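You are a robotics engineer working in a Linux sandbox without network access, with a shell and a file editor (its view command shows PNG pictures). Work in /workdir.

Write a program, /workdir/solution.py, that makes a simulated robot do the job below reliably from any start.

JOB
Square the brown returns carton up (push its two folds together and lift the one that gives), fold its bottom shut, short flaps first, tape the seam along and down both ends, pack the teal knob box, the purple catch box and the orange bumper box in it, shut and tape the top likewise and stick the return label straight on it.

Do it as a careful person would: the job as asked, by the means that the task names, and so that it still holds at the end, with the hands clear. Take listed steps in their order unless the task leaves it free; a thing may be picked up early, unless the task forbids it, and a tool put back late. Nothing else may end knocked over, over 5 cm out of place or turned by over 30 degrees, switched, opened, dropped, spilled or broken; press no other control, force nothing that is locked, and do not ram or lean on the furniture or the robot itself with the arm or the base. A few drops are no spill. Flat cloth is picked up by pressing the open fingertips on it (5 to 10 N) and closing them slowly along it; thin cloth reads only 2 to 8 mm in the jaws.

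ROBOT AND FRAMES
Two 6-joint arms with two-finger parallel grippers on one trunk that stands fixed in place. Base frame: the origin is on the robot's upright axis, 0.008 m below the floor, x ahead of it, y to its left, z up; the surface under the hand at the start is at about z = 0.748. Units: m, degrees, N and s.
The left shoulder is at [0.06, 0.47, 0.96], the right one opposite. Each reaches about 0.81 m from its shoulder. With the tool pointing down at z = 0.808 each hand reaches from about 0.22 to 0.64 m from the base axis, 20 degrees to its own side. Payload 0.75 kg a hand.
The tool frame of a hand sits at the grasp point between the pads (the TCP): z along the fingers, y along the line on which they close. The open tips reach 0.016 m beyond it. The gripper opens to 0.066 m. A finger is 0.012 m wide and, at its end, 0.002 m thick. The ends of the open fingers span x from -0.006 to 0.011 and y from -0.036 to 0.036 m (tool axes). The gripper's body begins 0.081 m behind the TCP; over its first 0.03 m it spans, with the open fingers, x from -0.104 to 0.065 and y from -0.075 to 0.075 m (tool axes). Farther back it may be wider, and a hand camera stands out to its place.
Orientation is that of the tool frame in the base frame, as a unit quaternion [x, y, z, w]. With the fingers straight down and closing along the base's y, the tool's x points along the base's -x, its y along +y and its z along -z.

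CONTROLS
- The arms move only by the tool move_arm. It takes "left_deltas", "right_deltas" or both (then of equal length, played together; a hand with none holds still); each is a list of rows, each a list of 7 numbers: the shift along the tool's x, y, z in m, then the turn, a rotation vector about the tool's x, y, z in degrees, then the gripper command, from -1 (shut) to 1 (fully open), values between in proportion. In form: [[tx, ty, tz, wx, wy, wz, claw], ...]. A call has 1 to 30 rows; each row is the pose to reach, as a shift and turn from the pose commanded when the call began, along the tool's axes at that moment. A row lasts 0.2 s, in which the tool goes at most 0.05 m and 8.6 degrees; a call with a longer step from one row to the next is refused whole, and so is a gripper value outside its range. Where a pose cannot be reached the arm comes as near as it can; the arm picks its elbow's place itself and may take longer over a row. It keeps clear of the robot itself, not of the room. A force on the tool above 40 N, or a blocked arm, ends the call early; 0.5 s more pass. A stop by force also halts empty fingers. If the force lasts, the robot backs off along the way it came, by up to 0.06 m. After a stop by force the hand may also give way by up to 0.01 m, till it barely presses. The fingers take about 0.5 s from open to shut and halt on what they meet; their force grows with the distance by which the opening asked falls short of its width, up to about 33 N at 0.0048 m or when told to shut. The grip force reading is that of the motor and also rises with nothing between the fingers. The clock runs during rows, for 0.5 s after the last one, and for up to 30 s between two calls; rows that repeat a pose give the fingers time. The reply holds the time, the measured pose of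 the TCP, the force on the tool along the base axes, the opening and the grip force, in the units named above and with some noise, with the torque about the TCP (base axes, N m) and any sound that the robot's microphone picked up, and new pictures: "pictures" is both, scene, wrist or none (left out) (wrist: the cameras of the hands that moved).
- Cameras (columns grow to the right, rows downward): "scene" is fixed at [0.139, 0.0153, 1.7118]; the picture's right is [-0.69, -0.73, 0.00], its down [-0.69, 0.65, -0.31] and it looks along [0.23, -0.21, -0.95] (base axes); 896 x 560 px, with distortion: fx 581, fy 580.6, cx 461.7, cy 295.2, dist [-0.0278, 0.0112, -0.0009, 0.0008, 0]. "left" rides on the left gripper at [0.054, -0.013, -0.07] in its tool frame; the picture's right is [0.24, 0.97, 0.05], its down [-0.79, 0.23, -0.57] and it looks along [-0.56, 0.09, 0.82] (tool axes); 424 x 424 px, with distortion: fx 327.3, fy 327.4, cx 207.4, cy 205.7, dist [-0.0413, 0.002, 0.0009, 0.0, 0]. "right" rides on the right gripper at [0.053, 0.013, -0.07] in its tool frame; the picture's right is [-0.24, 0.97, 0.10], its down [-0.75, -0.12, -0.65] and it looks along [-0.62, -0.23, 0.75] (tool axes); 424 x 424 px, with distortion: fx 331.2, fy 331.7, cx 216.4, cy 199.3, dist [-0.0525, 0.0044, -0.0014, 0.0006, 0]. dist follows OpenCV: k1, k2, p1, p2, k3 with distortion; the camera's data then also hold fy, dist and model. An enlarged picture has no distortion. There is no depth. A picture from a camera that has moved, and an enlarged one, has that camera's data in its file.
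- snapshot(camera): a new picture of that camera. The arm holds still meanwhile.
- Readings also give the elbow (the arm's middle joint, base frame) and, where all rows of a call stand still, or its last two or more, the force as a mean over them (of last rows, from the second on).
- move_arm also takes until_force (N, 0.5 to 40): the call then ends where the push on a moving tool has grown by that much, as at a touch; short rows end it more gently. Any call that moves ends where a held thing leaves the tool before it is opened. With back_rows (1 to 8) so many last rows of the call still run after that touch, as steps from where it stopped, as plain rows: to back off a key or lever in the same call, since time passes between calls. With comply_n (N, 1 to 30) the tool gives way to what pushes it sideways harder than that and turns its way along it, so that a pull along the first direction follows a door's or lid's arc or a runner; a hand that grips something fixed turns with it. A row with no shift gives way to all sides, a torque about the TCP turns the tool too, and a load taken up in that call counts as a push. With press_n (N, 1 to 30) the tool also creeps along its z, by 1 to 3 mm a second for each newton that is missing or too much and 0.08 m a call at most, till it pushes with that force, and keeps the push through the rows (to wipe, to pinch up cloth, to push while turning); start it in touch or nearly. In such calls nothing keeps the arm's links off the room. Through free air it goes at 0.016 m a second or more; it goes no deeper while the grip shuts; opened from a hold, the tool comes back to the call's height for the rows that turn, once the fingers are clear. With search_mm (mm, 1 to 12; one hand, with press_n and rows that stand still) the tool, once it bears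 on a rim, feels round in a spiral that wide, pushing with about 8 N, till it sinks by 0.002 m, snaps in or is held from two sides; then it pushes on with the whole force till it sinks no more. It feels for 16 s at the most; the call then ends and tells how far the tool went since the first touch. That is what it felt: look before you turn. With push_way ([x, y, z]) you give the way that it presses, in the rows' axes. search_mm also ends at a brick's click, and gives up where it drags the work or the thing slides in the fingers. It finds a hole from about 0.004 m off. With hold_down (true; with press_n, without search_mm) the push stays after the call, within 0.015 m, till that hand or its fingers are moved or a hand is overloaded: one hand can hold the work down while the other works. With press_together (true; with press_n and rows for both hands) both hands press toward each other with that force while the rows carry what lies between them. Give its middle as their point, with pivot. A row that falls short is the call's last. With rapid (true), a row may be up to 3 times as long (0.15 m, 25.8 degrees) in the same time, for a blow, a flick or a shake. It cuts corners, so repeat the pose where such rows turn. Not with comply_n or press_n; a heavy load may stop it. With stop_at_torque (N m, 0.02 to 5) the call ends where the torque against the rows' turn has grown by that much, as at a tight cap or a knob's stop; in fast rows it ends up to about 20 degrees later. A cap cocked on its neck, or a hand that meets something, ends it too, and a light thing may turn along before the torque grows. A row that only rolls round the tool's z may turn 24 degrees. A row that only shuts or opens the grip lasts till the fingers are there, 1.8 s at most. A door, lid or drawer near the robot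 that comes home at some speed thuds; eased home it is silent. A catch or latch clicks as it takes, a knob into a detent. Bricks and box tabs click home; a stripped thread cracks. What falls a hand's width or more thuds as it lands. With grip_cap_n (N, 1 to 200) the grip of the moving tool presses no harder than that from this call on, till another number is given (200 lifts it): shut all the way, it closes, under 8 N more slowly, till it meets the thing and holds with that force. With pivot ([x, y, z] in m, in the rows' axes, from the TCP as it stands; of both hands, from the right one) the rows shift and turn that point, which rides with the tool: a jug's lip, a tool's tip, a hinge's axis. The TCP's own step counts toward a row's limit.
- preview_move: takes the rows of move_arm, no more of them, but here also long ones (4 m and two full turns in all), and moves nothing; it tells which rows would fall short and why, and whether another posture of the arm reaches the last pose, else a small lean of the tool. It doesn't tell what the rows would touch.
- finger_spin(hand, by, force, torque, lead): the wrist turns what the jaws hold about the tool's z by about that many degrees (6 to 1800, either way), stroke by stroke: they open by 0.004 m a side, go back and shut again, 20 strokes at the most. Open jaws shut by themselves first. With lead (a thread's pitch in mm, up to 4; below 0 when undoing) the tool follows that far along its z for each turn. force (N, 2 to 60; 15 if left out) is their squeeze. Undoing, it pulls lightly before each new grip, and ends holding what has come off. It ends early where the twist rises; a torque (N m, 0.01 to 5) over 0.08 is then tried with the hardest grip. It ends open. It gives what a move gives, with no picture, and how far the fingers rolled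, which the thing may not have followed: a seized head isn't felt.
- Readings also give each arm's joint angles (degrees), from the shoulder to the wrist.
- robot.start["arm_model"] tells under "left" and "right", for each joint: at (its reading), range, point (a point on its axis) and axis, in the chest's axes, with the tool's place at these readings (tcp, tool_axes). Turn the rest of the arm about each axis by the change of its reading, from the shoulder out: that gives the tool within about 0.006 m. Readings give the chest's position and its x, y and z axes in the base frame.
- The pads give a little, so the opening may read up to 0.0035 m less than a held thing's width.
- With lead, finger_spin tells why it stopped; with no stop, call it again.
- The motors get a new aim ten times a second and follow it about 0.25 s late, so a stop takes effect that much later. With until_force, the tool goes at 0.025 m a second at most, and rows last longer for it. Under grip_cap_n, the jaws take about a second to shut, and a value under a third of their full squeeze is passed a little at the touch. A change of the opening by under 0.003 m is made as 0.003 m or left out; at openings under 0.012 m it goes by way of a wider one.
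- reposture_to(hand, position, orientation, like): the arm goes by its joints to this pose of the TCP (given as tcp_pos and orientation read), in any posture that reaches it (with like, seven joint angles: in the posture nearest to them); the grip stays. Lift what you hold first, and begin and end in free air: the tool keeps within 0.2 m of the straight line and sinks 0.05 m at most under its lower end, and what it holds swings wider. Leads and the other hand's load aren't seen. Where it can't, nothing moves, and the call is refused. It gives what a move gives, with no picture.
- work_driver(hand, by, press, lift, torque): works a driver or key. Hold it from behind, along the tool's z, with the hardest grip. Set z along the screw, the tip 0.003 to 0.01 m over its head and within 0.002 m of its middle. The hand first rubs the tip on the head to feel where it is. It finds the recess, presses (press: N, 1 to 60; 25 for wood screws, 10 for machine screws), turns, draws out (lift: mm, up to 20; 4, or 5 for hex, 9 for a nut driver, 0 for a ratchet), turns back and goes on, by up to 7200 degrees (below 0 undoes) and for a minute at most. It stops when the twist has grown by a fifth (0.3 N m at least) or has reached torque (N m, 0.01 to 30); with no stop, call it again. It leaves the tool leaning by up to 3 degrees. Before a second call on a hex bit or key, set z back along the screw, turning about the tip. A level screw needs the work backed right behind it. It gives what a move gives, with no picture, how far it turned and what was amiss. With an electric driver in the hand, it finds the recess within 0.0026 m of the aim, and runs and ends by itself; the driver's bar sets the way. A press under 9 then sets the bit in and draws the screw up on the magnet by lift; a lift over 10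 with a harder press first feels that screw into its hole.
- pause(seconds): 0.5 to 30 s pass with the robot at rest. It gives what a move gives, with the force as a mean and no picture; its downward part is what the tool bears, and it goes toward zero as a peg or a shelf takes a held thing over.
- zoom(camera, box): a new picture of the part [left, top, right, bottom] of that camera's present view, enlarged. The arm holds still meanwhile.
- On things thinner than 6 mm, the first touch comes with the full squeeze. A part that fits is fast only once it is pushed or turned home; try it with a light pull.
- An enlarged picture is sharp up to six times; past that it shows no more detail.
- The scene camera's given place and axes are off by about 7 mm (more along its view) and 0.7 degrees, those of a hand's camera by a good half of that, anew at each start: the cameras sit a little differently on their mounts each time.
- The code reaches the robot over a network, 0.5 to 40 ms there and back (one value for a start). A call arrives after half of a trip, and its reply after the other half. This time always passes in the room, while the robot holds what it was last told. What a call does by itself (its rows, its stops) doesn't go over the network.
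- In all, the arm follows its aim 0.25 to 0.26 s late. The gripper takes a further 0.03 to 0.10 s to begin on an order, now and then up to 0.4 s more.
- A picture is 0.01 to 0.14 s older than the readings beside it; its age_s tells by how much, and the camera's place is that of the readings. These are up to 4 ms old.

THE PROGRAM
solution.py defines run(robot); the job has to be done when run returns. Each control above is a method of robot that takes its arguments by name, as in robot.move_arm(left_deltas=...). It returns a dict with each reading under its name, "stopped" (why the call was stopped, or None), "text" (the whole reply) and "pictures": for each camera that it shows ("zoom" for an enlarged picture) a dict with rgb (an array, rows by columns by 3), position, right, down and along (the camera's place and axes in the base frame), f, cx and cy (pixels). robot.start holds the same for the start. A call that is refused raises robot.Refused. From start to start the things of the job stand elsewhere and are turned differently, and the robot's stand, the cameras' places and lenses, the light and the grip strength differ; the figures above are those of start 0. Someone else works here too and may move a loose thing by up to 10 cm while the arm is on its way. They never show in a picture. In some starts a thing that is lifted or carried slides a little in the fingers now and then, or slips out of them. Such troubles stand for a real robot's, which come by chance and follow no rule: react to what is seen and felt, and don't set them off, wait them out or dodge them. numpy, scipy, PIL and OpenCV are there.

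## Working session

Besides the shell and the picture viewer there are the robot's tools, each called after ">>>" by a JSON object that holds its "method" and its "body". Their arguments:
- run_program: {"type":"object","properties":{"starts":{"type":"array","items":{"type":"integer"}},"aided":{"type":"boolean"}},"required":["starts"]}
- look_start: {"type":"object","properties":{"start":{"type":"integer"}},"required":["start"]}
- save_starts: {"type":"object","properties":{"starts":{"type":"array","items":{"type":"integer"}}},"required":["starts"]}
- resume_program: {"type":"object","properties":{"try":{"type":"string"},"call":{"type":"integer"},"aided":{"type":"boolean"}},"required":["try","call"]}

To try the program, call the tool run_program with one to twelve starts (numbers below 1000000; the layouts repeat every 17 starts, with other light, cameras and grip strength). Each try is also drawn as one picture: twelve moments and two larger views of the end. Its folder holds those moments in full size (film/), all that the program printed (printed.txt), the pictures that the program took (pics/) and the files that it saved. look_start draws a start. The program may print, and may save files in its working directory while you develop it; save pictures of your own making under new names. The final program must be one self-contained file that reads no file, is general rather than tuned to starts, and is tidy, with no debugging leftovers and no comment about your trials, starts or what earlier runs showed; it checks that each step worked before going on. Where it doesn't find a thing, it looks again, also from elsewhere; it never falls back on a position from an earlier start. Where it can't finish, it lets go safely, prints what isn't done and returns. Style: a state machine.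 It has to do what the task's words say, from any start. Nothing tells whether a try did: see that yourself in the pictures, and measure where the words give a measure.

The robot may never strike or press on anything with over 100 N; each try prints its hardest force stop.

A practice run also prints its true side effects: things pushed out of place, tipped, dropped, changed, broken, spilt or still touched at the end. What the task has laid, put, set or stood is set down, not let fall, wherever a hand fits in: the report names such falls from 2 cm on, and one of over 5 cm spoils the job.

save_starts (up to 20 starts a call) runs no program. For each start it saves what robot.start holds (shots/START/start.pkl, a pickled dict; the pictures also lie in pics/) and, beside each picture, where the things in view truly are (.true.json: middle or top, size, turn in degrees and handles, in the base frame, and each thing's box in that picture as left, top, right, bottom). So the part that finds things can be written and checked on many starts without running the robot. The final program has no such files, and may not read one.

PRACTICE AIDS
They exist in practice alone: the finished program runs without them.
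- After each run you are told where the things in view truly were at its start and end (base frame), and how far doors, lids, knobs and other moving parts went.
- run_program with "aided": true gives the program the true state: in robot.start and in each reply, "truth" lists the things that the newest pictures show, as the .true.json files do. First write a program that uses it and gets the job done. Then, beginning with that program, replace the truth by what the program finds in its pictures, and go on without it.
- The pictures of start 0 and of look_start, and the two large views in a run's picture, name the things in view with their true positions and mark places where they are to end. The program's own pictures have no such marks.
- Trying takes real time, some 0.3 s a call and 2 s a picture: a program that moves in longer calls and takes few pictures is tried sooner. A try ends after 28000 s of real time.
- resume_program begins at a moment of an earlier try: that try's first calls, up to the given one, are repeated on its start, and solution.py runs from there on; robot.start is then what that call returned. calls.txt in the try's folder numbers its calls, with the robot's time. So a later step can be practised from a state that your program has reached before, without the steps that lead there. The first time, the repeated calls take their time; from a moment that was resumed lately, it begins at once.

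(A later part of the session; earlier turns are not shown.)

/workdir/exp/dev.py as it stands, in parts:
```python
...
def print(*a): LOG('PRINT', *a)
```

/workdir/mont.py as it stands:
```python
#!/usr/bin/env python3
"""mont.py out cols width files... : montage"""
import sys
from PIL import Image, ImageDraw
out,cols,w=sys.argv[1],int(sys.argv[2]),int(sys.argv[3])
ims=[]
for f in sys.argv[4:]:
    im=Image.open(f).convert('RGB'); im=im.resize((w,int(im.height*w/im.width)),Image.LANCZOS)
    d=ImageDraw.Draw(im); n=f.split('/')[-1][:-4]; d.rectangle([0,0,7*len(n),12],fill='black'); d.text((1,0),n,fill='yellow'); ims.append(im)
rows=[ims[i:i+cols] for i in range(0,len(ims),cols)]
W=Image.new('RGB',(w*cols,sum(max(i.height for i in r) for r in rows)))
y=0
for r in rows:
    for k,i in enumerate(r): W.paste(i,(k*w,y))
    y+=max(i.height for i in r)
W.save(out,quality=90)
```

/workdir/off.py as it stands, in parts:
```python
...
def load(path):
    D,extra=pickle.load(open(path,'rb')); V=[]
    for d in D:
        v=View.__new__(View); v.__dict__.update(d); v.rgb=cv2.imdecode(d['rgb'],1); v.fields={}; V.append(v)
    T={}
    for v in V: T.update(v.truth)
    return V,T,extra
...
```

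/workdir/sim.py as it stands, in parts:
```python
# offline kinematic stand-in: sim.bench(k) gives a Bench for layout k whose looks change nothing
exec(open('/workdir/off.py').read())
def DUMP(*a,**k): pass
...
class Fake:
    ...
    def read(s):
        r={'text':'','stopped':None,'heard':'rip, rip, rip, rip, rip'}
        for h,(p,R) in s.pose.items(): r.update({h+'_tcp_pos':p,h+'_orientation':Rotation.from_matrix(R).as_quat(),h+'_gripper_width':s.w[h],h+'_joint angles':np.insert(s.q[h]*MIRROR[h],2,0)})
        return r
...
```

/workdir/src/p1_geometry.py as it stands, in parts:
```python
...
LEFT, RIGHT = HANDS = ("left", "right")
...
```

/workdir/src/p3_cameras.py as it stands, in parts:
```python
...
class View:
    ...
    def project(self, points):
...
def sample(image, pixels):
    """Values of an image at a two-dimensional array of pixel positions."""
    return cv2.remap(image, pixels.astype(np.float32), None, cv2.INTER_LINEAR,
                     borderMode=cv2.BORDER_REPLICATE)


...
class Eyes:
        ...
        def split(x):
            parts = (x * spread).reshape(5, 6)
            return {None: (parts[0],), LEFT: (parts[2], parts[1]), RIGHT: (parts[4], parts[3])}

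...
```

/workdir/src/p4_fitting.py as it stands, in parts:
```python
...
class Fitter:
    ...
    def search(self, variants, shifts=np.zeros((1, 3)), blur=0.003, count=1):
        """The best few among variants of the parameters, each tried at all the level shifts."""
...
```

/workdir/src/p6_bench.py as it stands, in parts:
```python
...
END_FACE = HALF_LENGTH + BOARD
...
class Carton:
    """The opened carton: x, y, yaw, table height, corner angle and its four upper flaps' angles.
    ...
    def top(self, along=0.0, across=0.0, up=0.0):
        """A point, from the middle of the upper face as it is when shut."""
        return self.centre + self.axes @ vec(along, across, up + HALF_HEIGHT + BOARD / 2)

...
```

```bash
cd /workdir && W=130 ./F 301 376 410; W=130 ./F 306 410 440; python3 - <<'E'
import json
for s,ns in ((301,(378,379,380,386,461,462)),(306,(411,412,418)),(309,(479,480))):
    for l in open(f'/workdir/runs/093_start{s}/readings.txt'):
        r=json.loads(l)
        if r[0] in ns: print(s,r[0],r[1],r[4],r[6])
E
```

```text
378 find teal knob box (.401 .059 63 .741 .979) .674 | [.405 .062 .76] -117
385 carton (.362 -.182 -36 .741 92 .095 1.547 -1.358 -1.625) .267 | FB=90 LB=90 LW=87 [.407 -.115 .794] y-36
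386 FAIL travel<approach<pack_box<pack ('the move was stopped: stopped in row 6 (right hand): the held thing left the tool
387 T | FB=90 LB=90 LW=87 [.407 -.115 .794] y-36
387 == RECOVER
397 carton (.362 -.181 -37 .741 93 -.277 1.084 -1.647 -1.560) .293 | LW=87 [.407 -.115 .794] y-36
397 == SET_IN_PLACE
397 == PACK
397 shift teal knob box (-.030 .015 -30 0 0) .741 ['left']
401 find teal knob box (.426 .028 60 .741 .979) .666 | [.431 .03 .76] -120
405 find teal knob box (.427 .028 60 .741 .979) .695 | [.431 .03 .76] -120
409 find teal knob box (.427 .028 60 .741 .979) .662 | [.431 .03 .76] -120

410 find purple catch box (.391 .049 84 .749 .975) .614 | [.388 .05 .765] 84
417 carton (.368 -.198 -38 .749 92 .959 .990 .628 .036) .295 | FB=90 LB=90 LW=88 [.409 -.135 .8] y-38
418 FAIL travel<approach<pack_box<pack ('the move was stopped: stopped in row 4 (right hand): the held thing left the tool
419 T | FB=90 LB=90 LW=88 [.409 -.135 .8] y-38
419 == RECOVER
429 carton (.368 -.197 -38 .749 92 1.106 2 -1.803 -1.263) .284 | BB=90 FB=90 LB=90 LW=88 [.409 -.135 .8] y-38
429 == SET_IN_PLACE
429 == PACK
433 find purple catch box (.405 .063 73 .749 .975) .571 | [.401 .06 .765] 72
437 find purple catch box (.403 .060 71 .749 .975) .607 | [.401 .06 .765] 72

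301 379 [0.2764, 0.4747, 1.0436] [0.4105, 0.068, 0.8528] 0.0657
301 380 [0.2764, 0.4747, 1.0436] [0.4097, 0.0684, 0.7896] 0.0657
301 386 [0.3107, 0.1414, 1.0943] [0.4408, 0.0011, 0.9562] 0.0152
301 461 [0.274, 0.4742, 1.0433] [0.5197, -0.0348, 0.7756] 0.0488
301 462 [0.274, 0.474, 1.0433] [0.5217, -0.0326, 0.8321] 0.0201
306 411 [0.2596, 0.3534, 1.0092] [0.3948, 0.0656, 0.8494] 0.0659
306 412 [0.2596, 0.3534, 1.0092] [0.3932, 0.064, 0.7877] 0.0659
306 418 [0.3101, 0.1286, 1.098] [0.4251, 0.0148, 0.9198] 0.0173
309 479 [0.3567, 0.2265, 0.7702] [0.2575, -0.5369, 1.045] 0.0539
309 480 [0.357, 0.2249, 0.821] [0.2575, -0.5369, 1.0451] 0.0539
```

```bash
cd /workdir && for a in "301 794 802" "301 819 826" "302 270 277" "306 648 656" "308 596 603" "312 218 226"; do echo "-- $a"; W=140 ./F $a | grep -v "^$\|FAIL"; done
```

```text
-- 301 794 802
794 T [-2,4,2] [-5,4,-2] ROL [127,7,-8] d [50,-4,-9] lean4 t89 w26.4 g21 | BB=90 BT=90 FB=90 FT=90 LB=90 LT=91 LW=87 RT=95 [.411 -.11
795 rips 5
798 gun (-.004 -.001 7 -1.343) .136 -.0126
801   bear (-.015 -.015)
802   bear (-.005 -.028)
-- 301 819 826
819 carton (.355 -.173 -38 .741 94 95 90 84 90) .317 | BB=90 BT=90 FB=90 FT=90 LB=90 LT=91 LW=87 RT=95 [.404 -.109 .794] y-38
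822 gun (-.000 -.003 10 -.408) .122 -.0214
825   bear (-.014 -.015)
826   bear (-.005 -.027)
-- 302 270 277
270 T [-5,-2,-1] [-5,2,-7] ROL [-127,2,-4] d [-1,15,6] lean48 t95 w21.8 g33 | BB=90 FB=90 LB=92 LW=90 RB=93 [.394 -.23 .864] y-40 t9
271 rips 7
274 gun (-.003 .006 4 .542) .448 -.00442
277  'rip'}
277   bear (-.006 -.023)
-- 306 648 656
648 T [3,0,-4] [1,0,-2] ROL [-102,-3,12] d [9,13,5] lean53 t93 w21.9 g33 | BB=90 BT=90 FB=90 FT=90 LB=90 LT=92 LW=88 RT=96 [.419 -.13
649 rips 8
652 gun (-.000 .001 5 .040) .376 -7.7e-05
655  'rip'}
655   bear (-.002 -.005)
656   bear (-.003 -.021)
-- 308 596 603
596 T [-1,0,-4] [-4,0,-9] ROL [-125,-2,-6] d [1,19,6] lean48 t95 w21.7 g31 | BB=90 BT=90 FB=90 FT=90 LB=90 LT=90 LW=89 RT=90 [.416 -.
597 rips 7
600 gun (-.001 .004 6 2) .231 -.00393
603  'rip'}
603   bear (-.003 -.021)
-- 312 218 226
218 T [-4,1,0] [-5,3,-2] ROL [124,-2,-8] d [35,1,-6] lean4 t91 w24.5 g22 | BB=90 BT=2 FB=90 LB=92 LW=91 RB=93 [.292 -.234 .863] y-36
219 rips 1
222 gun (.001 .002 2 -.838) .439 -.000731
225  'rip rip'}
225   bear (-.013 -.013)
226   bear (-.008 -.026)
```

```bash
cd /workdir && for a in "301 772 795" "312 190 219"; do echo "-- $a"; W=190 ./F $a | sed 's/| .* \[/| [/' | grep -v "^$\|FAIL"; done; ./TT '093*'
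```

```text
-- 301 772 795
773 find tape gun (.477 -.515 -6 .741 1.000) .468 | [.48 -.513 .771] -6
777 == TAPE
781 carton (.362 -.178 -38 .741 90 95 91 84 89) .369 | [.411 -.113 .794] y-38
784 carton (.362 -.179 -38 .741 90 95 90 84 90) .317 | [.411 -.114 .794] y-38
787 gun (.000 .001 2 .011) .298 -.00861
790  'rip snap rip'}
790   bear (-.005 -.001)
791  'snap rip'}
791   bear (-.001 .003)
792 T [-2,4,2] [-6,2,2] ROL [129,5,-49] d [50,-5,-11] lean3 w26.1 g21 | [.411 -.114 .794] y-38 t90
793  'rip rip'}
794 T [-2,4,2] [-5,4,-2] ROL [127,7,-8] d [50,-4,-9] lean4 t89 w26.4 g21 | [.411 -.114 .794] y-38
795 rips 5
-- 312 190 219
191 carton (.333 -.168 -36 .735 90 93 48 85 47) .296 | [.291 -.235 .863] y-36
194 carton (.335 -.168 -35 .735 89 94 93 87 92) .249 | [.292 -.234 .863] y-36
197 gun (-.001 .003 1.156 -.703) .503 -.0068
200  'rip'}
200   bear (-.007 -.005)
201   bear (.000 .003)
202 T [-4,1,0] [-7,3,1] ROL [125,3,-47] d [29,7,-2] lean4 t91 w23.9 g22 | [.292 -.234 .863] y-36
204 T [-4,1,0] [-5,4,-2] ROL [125,2,-4] d [29,5,-1] lean6 t92 w23.9 g22 | [.292 -.234 .863] y-36
205 rips 1
208 carton (.336 -.169 -35 .735 90 94 93 87 92) .218 | [.292 -.234 .863] y-36
211 gun (-.002 .002 1.915 -1.787) .499 -.0014
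214   bear (-.005 -.004)
215   bear (-.001 .003)
216 T [-4,1,0] [-5,3,2] ROL [125,-4,-50] d [36,0,-8] lean3 t91 w24.5 g22 | [.292 -.234 .863] y-36
217  'rip'}
218 T [-4,1,0] [-5,3,-2] ROL [124,-2,-8] d [35,1,-6] lean4 t91 w24.5 g22 | [.292 -.234 .863] y-36
219 rips 1

093_301@215 FW -49>5,-7 w23.8 r1; FW -54>-1,-6 w25.1 r1; fs 94>25,-3 r5; ns 36>-104,1 r8; NW -24>-68,-9 w25.1 r0; NW -27>-69,-6 w26.4 r1; s bare[] 
093_301@654 FW -49>-3,-6 w24.1 r1; s FW -57>-7,-5 w24.8 r1; s fs 103>37,-2 r5; ns 38>-98,2 r9; s NW -34>-73,-18 w25.7 r0; s s NW -36>-74,-11 w27.1 r3; bare[003] 
093_301@777 s s FW -49>-8,7 w26.1 r5; 
093_301@812 
093_301@836 s 
093_301@867 fs 93>26,-7 r5; ns 32>-104,-6 r7; s NW -14>-58,-5 w24.8 r0; s s NW -22>-66,0 w27.1 r3; bare[]
093_302@226 FW -49>5,0 w23.1 r4; fs 97>27,-5 r4; ns 25>-127,2 r7; 
093_302@287 s NW -9>-56,-8 w22.9 r3; bare[]
093_303@219 FW -48>7,6 w22.7 r4; fs 98>32,-4 r4; s ns 26>-125,-25 r0; ns 25>-126,-9 r8; s NW -18>-59,-13 w23.0 r3; bare[] 
093_303@598 FW -49>7,1 w23.2 r4; fs 92>27,-4 r4; ns 20>-129,-3 r7; s NW -11>-50,-3 w22.8 r3; bare[]
093_304@203 FW -47>7,-1 w22.8 r4; fs 93>27,-3 r4; ns 19>-132,-1 r9; s NW -8>-45,3 w22.4 r3; bare[] 
093_304@531 FW -51>-1,-4 w22.8 r3; fs 99>36,-4 r5; ns 27>-104,3 r7; s s NW -14>-55,1 w22.8 r4; bare[]
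093_306@234 FW -45>16,22 w22.7 r0; FW -50>7,-8 w23.5 r4; fs 103>35,-4 r4; ns 31>-106,2 r7; s NW -16>-58,-8 w23.2 r4; bare[] 
093_306@605 s FW -56>13,-9 w22.7 r4; ns 37>-102,-3 r8; 
093_306@666 s NW -8>-46,-2 w21.9 r3; bare[]
093_307@232 FW -51>-5,-1 w23.3 r4; fs 100>32,-3 r3; ns 31>-124,3 r7; NW -14>-55,-9 w23.7 r2; s bare[] 
093_307@578 s s FW -53>-5,-1 w23.7 r4; fs 96>27,0 r5; ns 30>-107,-4 r7; s s NW -22>-61,-4 w23.7 r4; bare[]
093_308@224 FW -49>8,-5 w23.2 r4; fs 94>26,-2 r2; ns 27>-129,5 r7; s NW -8>-53,-11 w22.9 r3; bare[] 
093_308@555 FW -48>2,-3 w23.2 r4; fs 97>29,-4 r3; ns 25>-125,-2 r7; 
093_308@613 s NW -11>-52,-6 w23.2 r3; bare[]
093_309@204 FW -51>4,1 w22.6 r4; fs 98>29,-3 r4; ns 27>-126,-17 r6; NW -18>-59,-18 w23.2 r1; NW -16>-55,-16 w23.6 r0; s bare[3] 
093_309@314 s NW -4>-47,2 w24.2 r3; bare[] 
093_309@660 FW -47>8,1 w22.9 r4; fs 97>28,-5 r4; ns 20>-133,-4 r7; s s NW -13>-54,-1 w23.2 r4; bare[]
093_312@185 FW -47>-4,2 w23.9 r1; FW -50>-8,-2 w24.5 r1; 
093_312@236 s 
093_312@267 fs 94>27,0 r5; ns 28>-106,4 r7; ns -103>-90,4 r4; s bare[3] 
093_312@353 NW -15>-59,1 w23.9 r0; s NW -15>-56,-4 w25.1 r2; bare[] 
093_312@649 FW -51>2,-3 w23.9 r2; fs 97>28,-4 r3; ns 23>-109,-6 r7; NW -16>-56,-6 w24.5 r1; NW -15>-57,-6 w25.4 r2; s bare[]
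093_314@230 FW -51>6,-3 w22.4 r4; fs 101>33,-2 r3; ns 31>-125,2 r7; s NW -15>-56,-8 w22.8 r3; bare[] 
093_314@591 FW -50>-2,-4 w23.0 r3; fs 98>32,-5 r5; ns 29>-123,-2 r7; ns -90>-83,6 r3; s bare[3] 
093_314@687 s s NW -9>-56,14 w23.0 r4; bare[]
093_315@308 FW -44>8,2 w23.0 r4; fs 97>31,1 r4; ns 24>-128,-4 r7; s NW -12>-55,-1 w23.0 r3; bare[] 
093_315@678 FW -51>1,5 w23.6 r4; fs 94>28,0 r4; ns 18>-138,-13 r7; s s NW -12>-52,3 w22.7 r4; bare[]
093_316@213 FW -50>-1,-5 w23.2 r3; fs 97>27,-7 r3; ns 25>-129,2 r8; s NW -12>-52,-4 w23.2 r3; bare[] 
093_316@583 s s ns 29>-124,-6 r7; s NW -11>-45,-4 w22.0 r3; bare[]
```

```bash
cd /workdir && python3 mont.py v/a.jpg 3 520 $(./PIC 093_312 218 220 227) $(./PIC 093_301 794 796 803); python3 - <<'E'
import json
for s,a,b in ((312,212,228),(301,785,804)):
    for l in open(f'/workdir/runs/093_start{s}/readings.txt'):
        r=json.loads(l)
        if a<=r[0]<=b: print(s,r[0],r[4],r[5],r[6])
E
W=100 ./F 312 227 262 | grep "==\|FAIL\|spot"; W=100 ./F 301 827 866 | grep "==\|FAIL\|spot"; grep -ho " g[0-9]* " runs/09[023]*/log.txt | sort | uniq -c | tr '\n' ' '
```

```text
312 212 [0.4809, -0.2824, 1.0633] [11.3, 2.1, -3.0] 0.022
312 213 [0.4615, -0.269, 1.0616] [11.8, 1.7, -2.7] 0.022
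312 214 [0.4555, -0.266, 1.0598] [10.0, -2.1, -6.0] 0.0245
312 215 [0.4568, -0.2637, 1.0664] [-1.4, -4.1, -6.1] 0.0245
312 217 [0.4519, -0.259, 1.1082] [5.3, -2.0, -10.7] 0.0245
312 219 [0.4479, -0.258, 1.1496] [2.1, -0.2, -10.7] 0.0223
312 220 [0.4191, -0.2373, 1.1498] [9.6, 3.5, 0.7] 0.0223
312 223 [0.4183, -0.2378, 1.1498] [9.0, 5.0, 0.8] 0.0223
312 224 [0.4187, -0.2377, 1.1306] [9.5, 3.7, -0.6] 0.0223
312 225 [0.4186, -0.245, 1.1166] [3.4, -1.9, 1.7] 0.0223
312 226 [0.4232, -0.2404, 1.1033] [2.4, -2.2, 0.0] 0.0223
312 228 [0.4232, -0.2403, 1.1032] [2.3, -1.8, -0.6] 0.0223
301 785 [0.5228, -0.3028, 1.0223] [-7.8, 0.1, -4.1] 0.0218
301 788 [0.5117, -0.2927, 0.9952] [1.6, -0.7, -0.5] 0.0218
301 789 [0.4952, -0.2794, 0.9982] [11.2, 2.0, -5.6] 0.0218
301 790 [0.4881, -0.2751, 0.9964] [11.7, -1.4, -4.3] 0.0261
301 791 [0.4906, -0.2733, 1.0005] [-4.1, -4.9, -4.5] 0.0261
301 793 [0.486, -0.2651, 1.0431] [7.1, -0.7, -10.2] 0.0264
301 795 [0.4814, -0.265, 1.0863] [3.2, 0.9, -9.6] 0.0224
301 796 [0.4461, -0.2512, 1.085] [9.1, 2.9, -2.3] 0.0224
301 799 [0.4461, -0.2512, 1.085] [10.0, 2.1, -2.9] 0.0224
301 800 [0.4451, -0.2527, 1.067] [0.8, 0.1, 0.8] 0.0224
301 801 [0.4432, -0.2581, 1.0492] [2.2, -2.0, -0.5] 0.0228
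301 802 [0.4506, -0.2527, 1.0365] [0.8, -3.2, -0.2] 0.0228
301 804 [0.4505, -0.2524, 1.0366] [0.2, -2.7, 0.3] 0.0228
227 == RECOVER
236 == TAPE
236 == RETURN_GUN
242 == CHECK_TAPE
242 == SET_IN_PLACE
258 == SET_IN_PLACE
258 == TAKE_GUN
827 == RECOVER
836 == TAPE
836 == RETURN_GUN
842 == CHECK_TAPE
842 == SET_IN_PLACE
859 == SET_IN_PLACE
859 == TAKE_GUN
      5  g20       35  g21       72  g22        9  g23       39  g24        1  g26       24  g27        6  g28       14  g29       10  g30       30  g31       68  g32      214  g33       10  g34  Traceback (most recent call last):
  File "/workdir/./PIC", line 7, in <module>
    print(*[pics[calls.index(int(c))] for c in sys.argv[2:]])
                 ~~~~~~~~~~~^^^^^^^^
ValueError: 220 is not in list
Traceback (most recent call last):
  File "/workdir/./PIC", line 7, in <module>
    print(*[pics[calls.index(int(c))] for c in sys.argv[2:]])
                 ~~~~~~~~~~~^^^^^^^^
ValueError: 796 is not in list
Traceback (most recent call last):
  File "/workdir/mont.py", line 16, in <module>
    W.save(out,quality=90)
    ~~~~~~^^^^^^^^^^^^^^^^
ValueError: cannot write empty image
```

View /workdir/v/a.jpg

```bash
cd /workdir && python3 mont.py v/a.jpg 3 480 $(./PIC 093_312 218 221 227) $(./PIC 093_301 794 797 803);  W=150 ./F 312 226 237 | grep "T \|carton"; W=150 ./F 301 802 837 | grep "T \|carton"
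```

```text
226 FAIL roll<tape_seam<tape ('the roller has missed its place on the carton')
227 T | BB=90 BT=2 FB=90 LB=93 LW=91 RB=94 [.292 -.234 .863] y-36
236 carton (.323 -.159 -35 .735 93 94 90 87 92) .284 | BB=90 FB=90 LB=91 LW=91 RB=93 [.276 -.222 .863] y-35
236 carton (.323 -.159 -35 .735 93 91 90 87 92) .286 | BB=90 FB=90 LB=91 LW=91 RB=93 [.276 -.222 .863] y-35
802 FAIL roll<tape_seam<tape ('the roller has missed its place on the carton')
803 T | BB=90 BT=90 FB=90 FT=90 LB=90 LT=91 LW=87 RT=95 [.411 -.114 .794] y-38
812 carton (.355 -.172 -39 .741 94 95 90 84 90) .322 | BB=90 BT=90 FB=90 FT=90 LB=90 LT=91 LW=87 RT=95 [.404 -.108 .794] y-38
812 carton (.355 -.172 -39 .741 94 95 91 84 89) .322 | BB=90 BT=90 FB=90 FT=90 LB=90 LT=91 LW=87 RT=95 [.404 -.108 .794] y-38
816 carton (.355 -.173 -38 .741 93 95 91 84 89) .342 | BB=90 BT=90 FB=90 FT=90 LB=90 LT=91 LW=87 RT=95 [.404 -.108 .794] y-38
819 carton (.355 -.173 -38 .741 94 95 90 84 90) .317 | BB=90 BT=90 FB=90 FT=90 LB=90 LT=91 LW=87 RT=95 [.404 -.109 .794] y-38
826 FAIL roll<tape_seam<tape ('the roller has missed its place on the carton')
827 T | BB=90 BT=90 FB=90 FT=90 LB=90 LT=91 LW=87 RT=95 [.404 -.109 .794] y-38
836 carton (.348 -.166 -39 .741 94 95 90 84 90) .304 | BB=90 BT=90 FB=90 FT=90 LB=90 LT=91 LW=87 RT=95 [.397 -.103 .794] y-39
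836 carton (.348 -.166 -39 .741 94 95 91 84 89) .305 | BB=90 BT=90 FB=90 FT=90 LB=90 LT=91 LW=87 RT=95 [.397 -.103 .794] y-39
```

View /workdir/v/a.jpg

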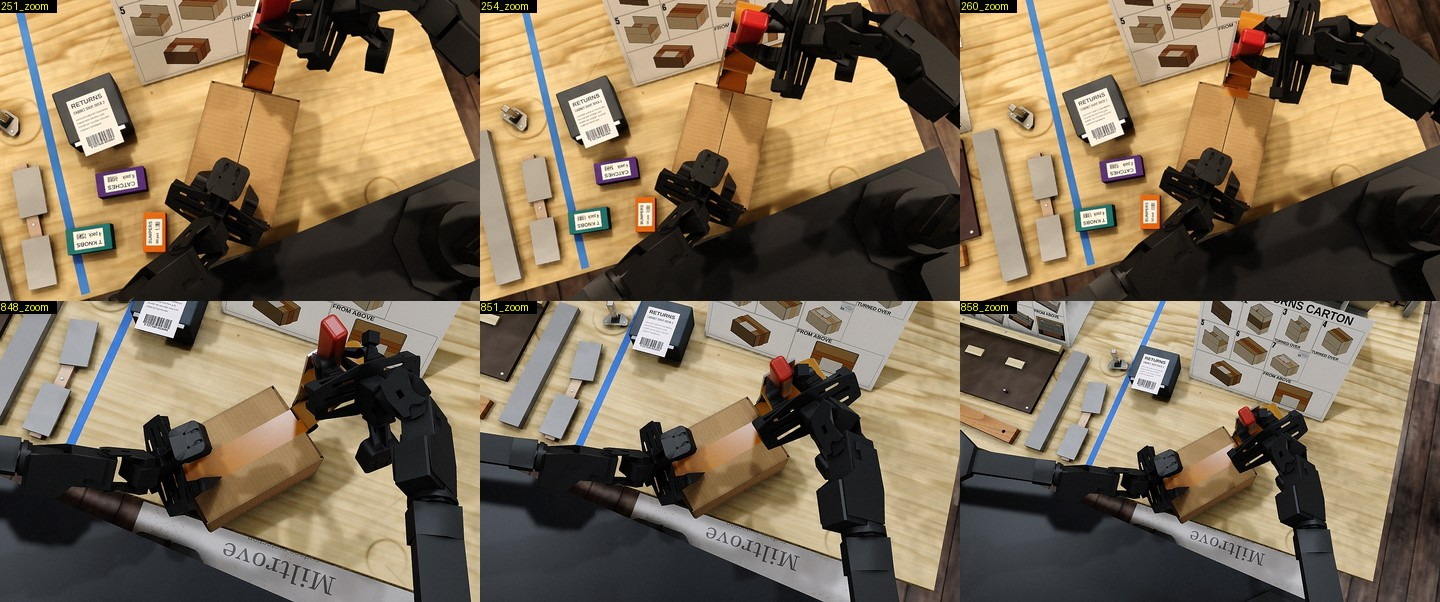

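```bash
cd /workdir && cat > exp/t_bear.py <<'E'
import re,glob,sys,collections
out=collections.defaultdict(list)
for d in sorted(sum((glob.glob('runs/'+a) for a in sys.argv[1:]),[])):
    seq=[]; cur=None
    for l in open(d+'/log.txt'):
        if m:=re.search(r'bear \((\S+) (\S+)\)',l): seq.append(round(float(m[2])*1000))
        elif seq and (m:=re.search(r'ROL \[(\S+),(\S+),(\S+)\] d \[(\S+),\S+,(\S+)\] lean(\S+) .* w(\S+) g(\d+)',l)):
            u,z,lean=int(m[1]),int(m[3]),int(m[6]); k='NW' if u<-110 else 'FW' if u>118 else 'fs' if u>70 else 'ns' if u>0 else 'NW?'
            cur=(k,f"{d[-3:]} {','.join(map(str,seq))} z{z} d{m[4]}/{m[5]} w{m[7]} g{m[8]}"); seq=[]
        elif seq and 'FAIL' in l: out['fail'].append(f"{d[-3:]} {seq}"); seq=[]
        elif cur and (m:=re.search(r'rips (\d+)',l)): out[cur[0]].append(cur[1]+' r'+m[1]); cur=None
for k in ('NW','NW?','FW','fail'): print(k,'; '.join(sorted(out[k],key=lambda s:s.split(' g')[-1])) if k!='FW' else '; '.join(s for s in out[k] if int(s.split(' g')[-1][:2])<27),'\n')
E
python3 exp/t_bear.py '092*' '093*'
```

```text
NW 301 -9,-2 z-24 d-22/-33 w25.1 g21 r0; 301 -8,-3 z-34 d-22/-42 w25.7 g21 r0; 301 -7,-2 z-14 d-25/-32 w24.8 g21 r0; 301 -7,0 z-27 d-26/-44 w26.4 g21 r1; 301 -8,-3 z-36 d-27/-50 w27.1 g21 r3; 301 -7,0 z-22 d-27/-45 w27.1 g21 r3; 215 -8,-2 z-20 d-23/-27 w24.6 g22 r0; 215 -9,-4 z-19 d-22/-26 w24.6 g22 r0; 312 -3,-3 z-15 d-23/-21 w23.9 g22 r0; 215 -9,-1 z-22 d-26/-37 w25.9 g22 r1; 246 -8,-1 z-16 d-21/-25 w24.6 g22 r1; 246 -10,2 z-13 d-25/-32 w25.3 g22 r1; 246 -6,-4 z-23 d-21/-28 w24.9 g22 r1; 312 -7,-5,-1 z-16 d-26/-26 w24.5 g22 r1; 246 -7,0 z-20 d-28/-37 w25.9 g22 r2; 312 -7,-1 z-15 d-30/-32 w25.4 g22 r2; 215 -8,-2 z-23 d-26/-37 w26.2 g22 r3; 246 -6,1 z-11 d-28/-35 w26.0 g22 r3; 312 -8,-2 z-15 d-29/-30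 w25.1 g23 r2; 220 -6,-5,0 z-9 d-20/-18 w23.8 g24 r2; 239 -3,0 z-15 d-19/-20 w24.1 g24 r2; 220 -5,-4,-2 z-11 d-19/-17 w23.8 g24 r3; 239 -6,-2 z-19 d-18/-22 w24.1 g24 r3; 307 -4 z-22 d-12/-20 w23.7 g26 r4; 307 -4,-2 z-14 d-18/-18 w23.7 g27 r2; 316 -5,-3 z-12 d-16/-15 w23.2 g27 r3; 316 4 z-11 d4/2 w22.0 g27 r3; 315 -5,0 z-12 d-15/-14 w23.0 g29 r3; 315 0 z-12 d-12/-11 w22.7 g29 r4; 303 -1 z-18 d-13/-13 w23.0 g31 r3; 303 -5,0 z-11 d-12/-13 w22.8 g31 r3; 308 -5,-1 z-8 d-17/-12 w22.9 g31 r3; 308 -5,-2 z-11 d-17/-15 w23.2 g31 r3; 242 -1 z-13 d-15/-12 w23.0 g32 r1; 302 -3,0 z-9 d-18/-14 w22.9 g32 r3; 304 -3,1 z-14 d-13/-15 w22.8 g32 r4; 309 -3 z-16 d-21/-22 w23.6 g33 r0; 211 -4,3 z-2 d-16/-8 w22.6 g33 r1; 242 -2 z-14 d-16/-13 w23.0 g33 r1; 309 -2 z-18 d-15/-16 w23.2 g33 r1; 211 -7,3 z-5 d-21/-17 w23.5 g33 r2; 242 -5,0 z-11 d-21/-19 w23.8 g33 r2; 242 -4,1 z-10 d-23/-22 w23.8 g33 r2; 209 -5,2 z-4 d-15/-8 w22.4 g33 r3; 211 4 z-7 d0/3 w21.8 g33 r3; 234 -3 z-13 d-14/-9 w22.4 g33 r3; 234 2 z-5 d-5/4 w21.9 g33 r3; 236 -3,6,-2 z-17 d-16/-15 w23.1 g33 r3; 241 -4 z-11 d-15/-10 w22.6 g33 r3; 241 0 z-8 d-11/-6 w22.1 g33 r3; 304 -3 z-8 d-16/-6 w22.4 g33 r3; 306 4,3 z-8 d-2/1 w21.9 g33 r3; 309 -7,0 z-4 d-27/-24 w24.2 g33 r3; 314 -3 z-15 d-11/-11 w22.8 g33 r3; 306 -4,0 z-16 d-14/-18 w23.2 g33 r4; 309 -6,0 z-13 d-16/-17 w23.2 g33 r4; 314 -3,3 z-9 d-12/-12 w23.0 g33 r4; 209 0 z-13 d-12/-12 w22.7 g34 r4 

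NW? 312 -14,-4,0 z23 d-8/3 w22.0 g22 r4; 236 3,-20,-6,-1 z25 d-7/2 w21.9 g33 r3; 314 -20,-4,-1 z32 d-1/7 w21.7 g33 r3; 242 0,-14,-9,-2 z24 d-9/4 w21.6 g33 r4 

FW 215 -3 z-52 d30/-2 w23.8 g23 r2; 220 -2 z-47 d26/4 w23.4 g24 r4; 220 0 z-45 d28/4 w23.4 g23 r4; 239 -4,-1 z-51 d28/-2 w23.5 g24 r3; 239 -4 z-55 d26/-3 w23.5 g24 r3; 246 -4,3 z-47 d29/-3 w23.8 g22 r3; 246 -2 z-50 d31/0 w23.8 g22 r1; 246 -7,-2 z-54 d42/-7 w24.9 g22 r1; 246 -3,5,3 z-50 d45/-10 w26.0 g22 r5; 301 -3 z-49 d31/2 w23.8 g21 r1; 301 -4 z-54 d39/-5 w25.1 g20 r1; 301 -1 z-49 d36/-1 w24.1 g21 r1; 301 -4 z-57 d44/-8 w24.8 g21 r1; 301 -1,3 z-49 d50/-11 w26.1 g21 r5; 312 -5,3 z-47 d29/-2 w23.9 g22 r1; 312 -4,3 z-50 d36/-8 w24.5 g22 r1; 312 -4,-3 z-51 d28/0 w23.9 g22 r2 

fail 301 [-15, -27]; 301 [-15, -28]; 302 [-23]; 306 [-5, -21]; 308 [-21]; 312 [-13, -26] 
```

```bash
cd /workdir && cat > exp/t_walls.py <<'E'
exec(open('/workdir/off.py').read())
import re
rows=[]
for d in sorted(sum((glob.glob('runs/'+a) for a in os.environ['RUNS'].split()),[])):
    ims=[]
    for n in re.findall(r'\[(\d+) \d+\] bare \[\]',open(d+'/log.txt').read()):
        V,T,ex=load(f'{d}/look_{int(n):03d}_carton.pkl'); c=Carton(ex['posture'],ex['thing'],True)
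        a,b=np.meshgrid(np.arange(-0.06,0.06,0.001),np.arange(0.01,-0.08,-0.001))
        for hand,end in ((RIGHT,1),(LEFT,-1)):
            v=[v for v in V if v.hand==hand][0]; P=c.top(end*END_FACE)+a[...,None]*c.across+b[...,None]*Z
            im=sample(v.rgb,v.project(P)).astype(float); ims.append(np.clip(im*150/np.median(im,axis=(0,1)),0,255).astype(np.uint8)); ims.append(np.zeros((90,3,3),np.uint8))
        a,b=np.meshgrid(np.arange(-0.125,0.125,0.001),np.arange(0.045,-0.045,-0.001)[:90])
        im=sample(V[0].rgb,V[0].project(c.top(up=0.002)+a[...,None]*c.along+b[...,None]*c.across)).astype(float); ims.append(np.clip(im*150/np.median(im[:15],axis=(0,1)),0,255).astype(np.uint8)); ims.append(np.zeros((90,9,3),np.uint8))
    if ims:
        im=np.hstack(ims); im=np.ascontiguousarray(np.pad(im,((0,3),(0,1012-im.shape[1]),(0,0)))); cv2.putText(im,d.split('start')[1],(2,84),0,0.5,(255,0,0)); rows.append(im)
cv2.imwrite('v/a.jpg',np.vstack(rows)[...,::-1])
E
RUNS='093*' python3 - < exp/t_walls.py
```

```text
(no output)
```

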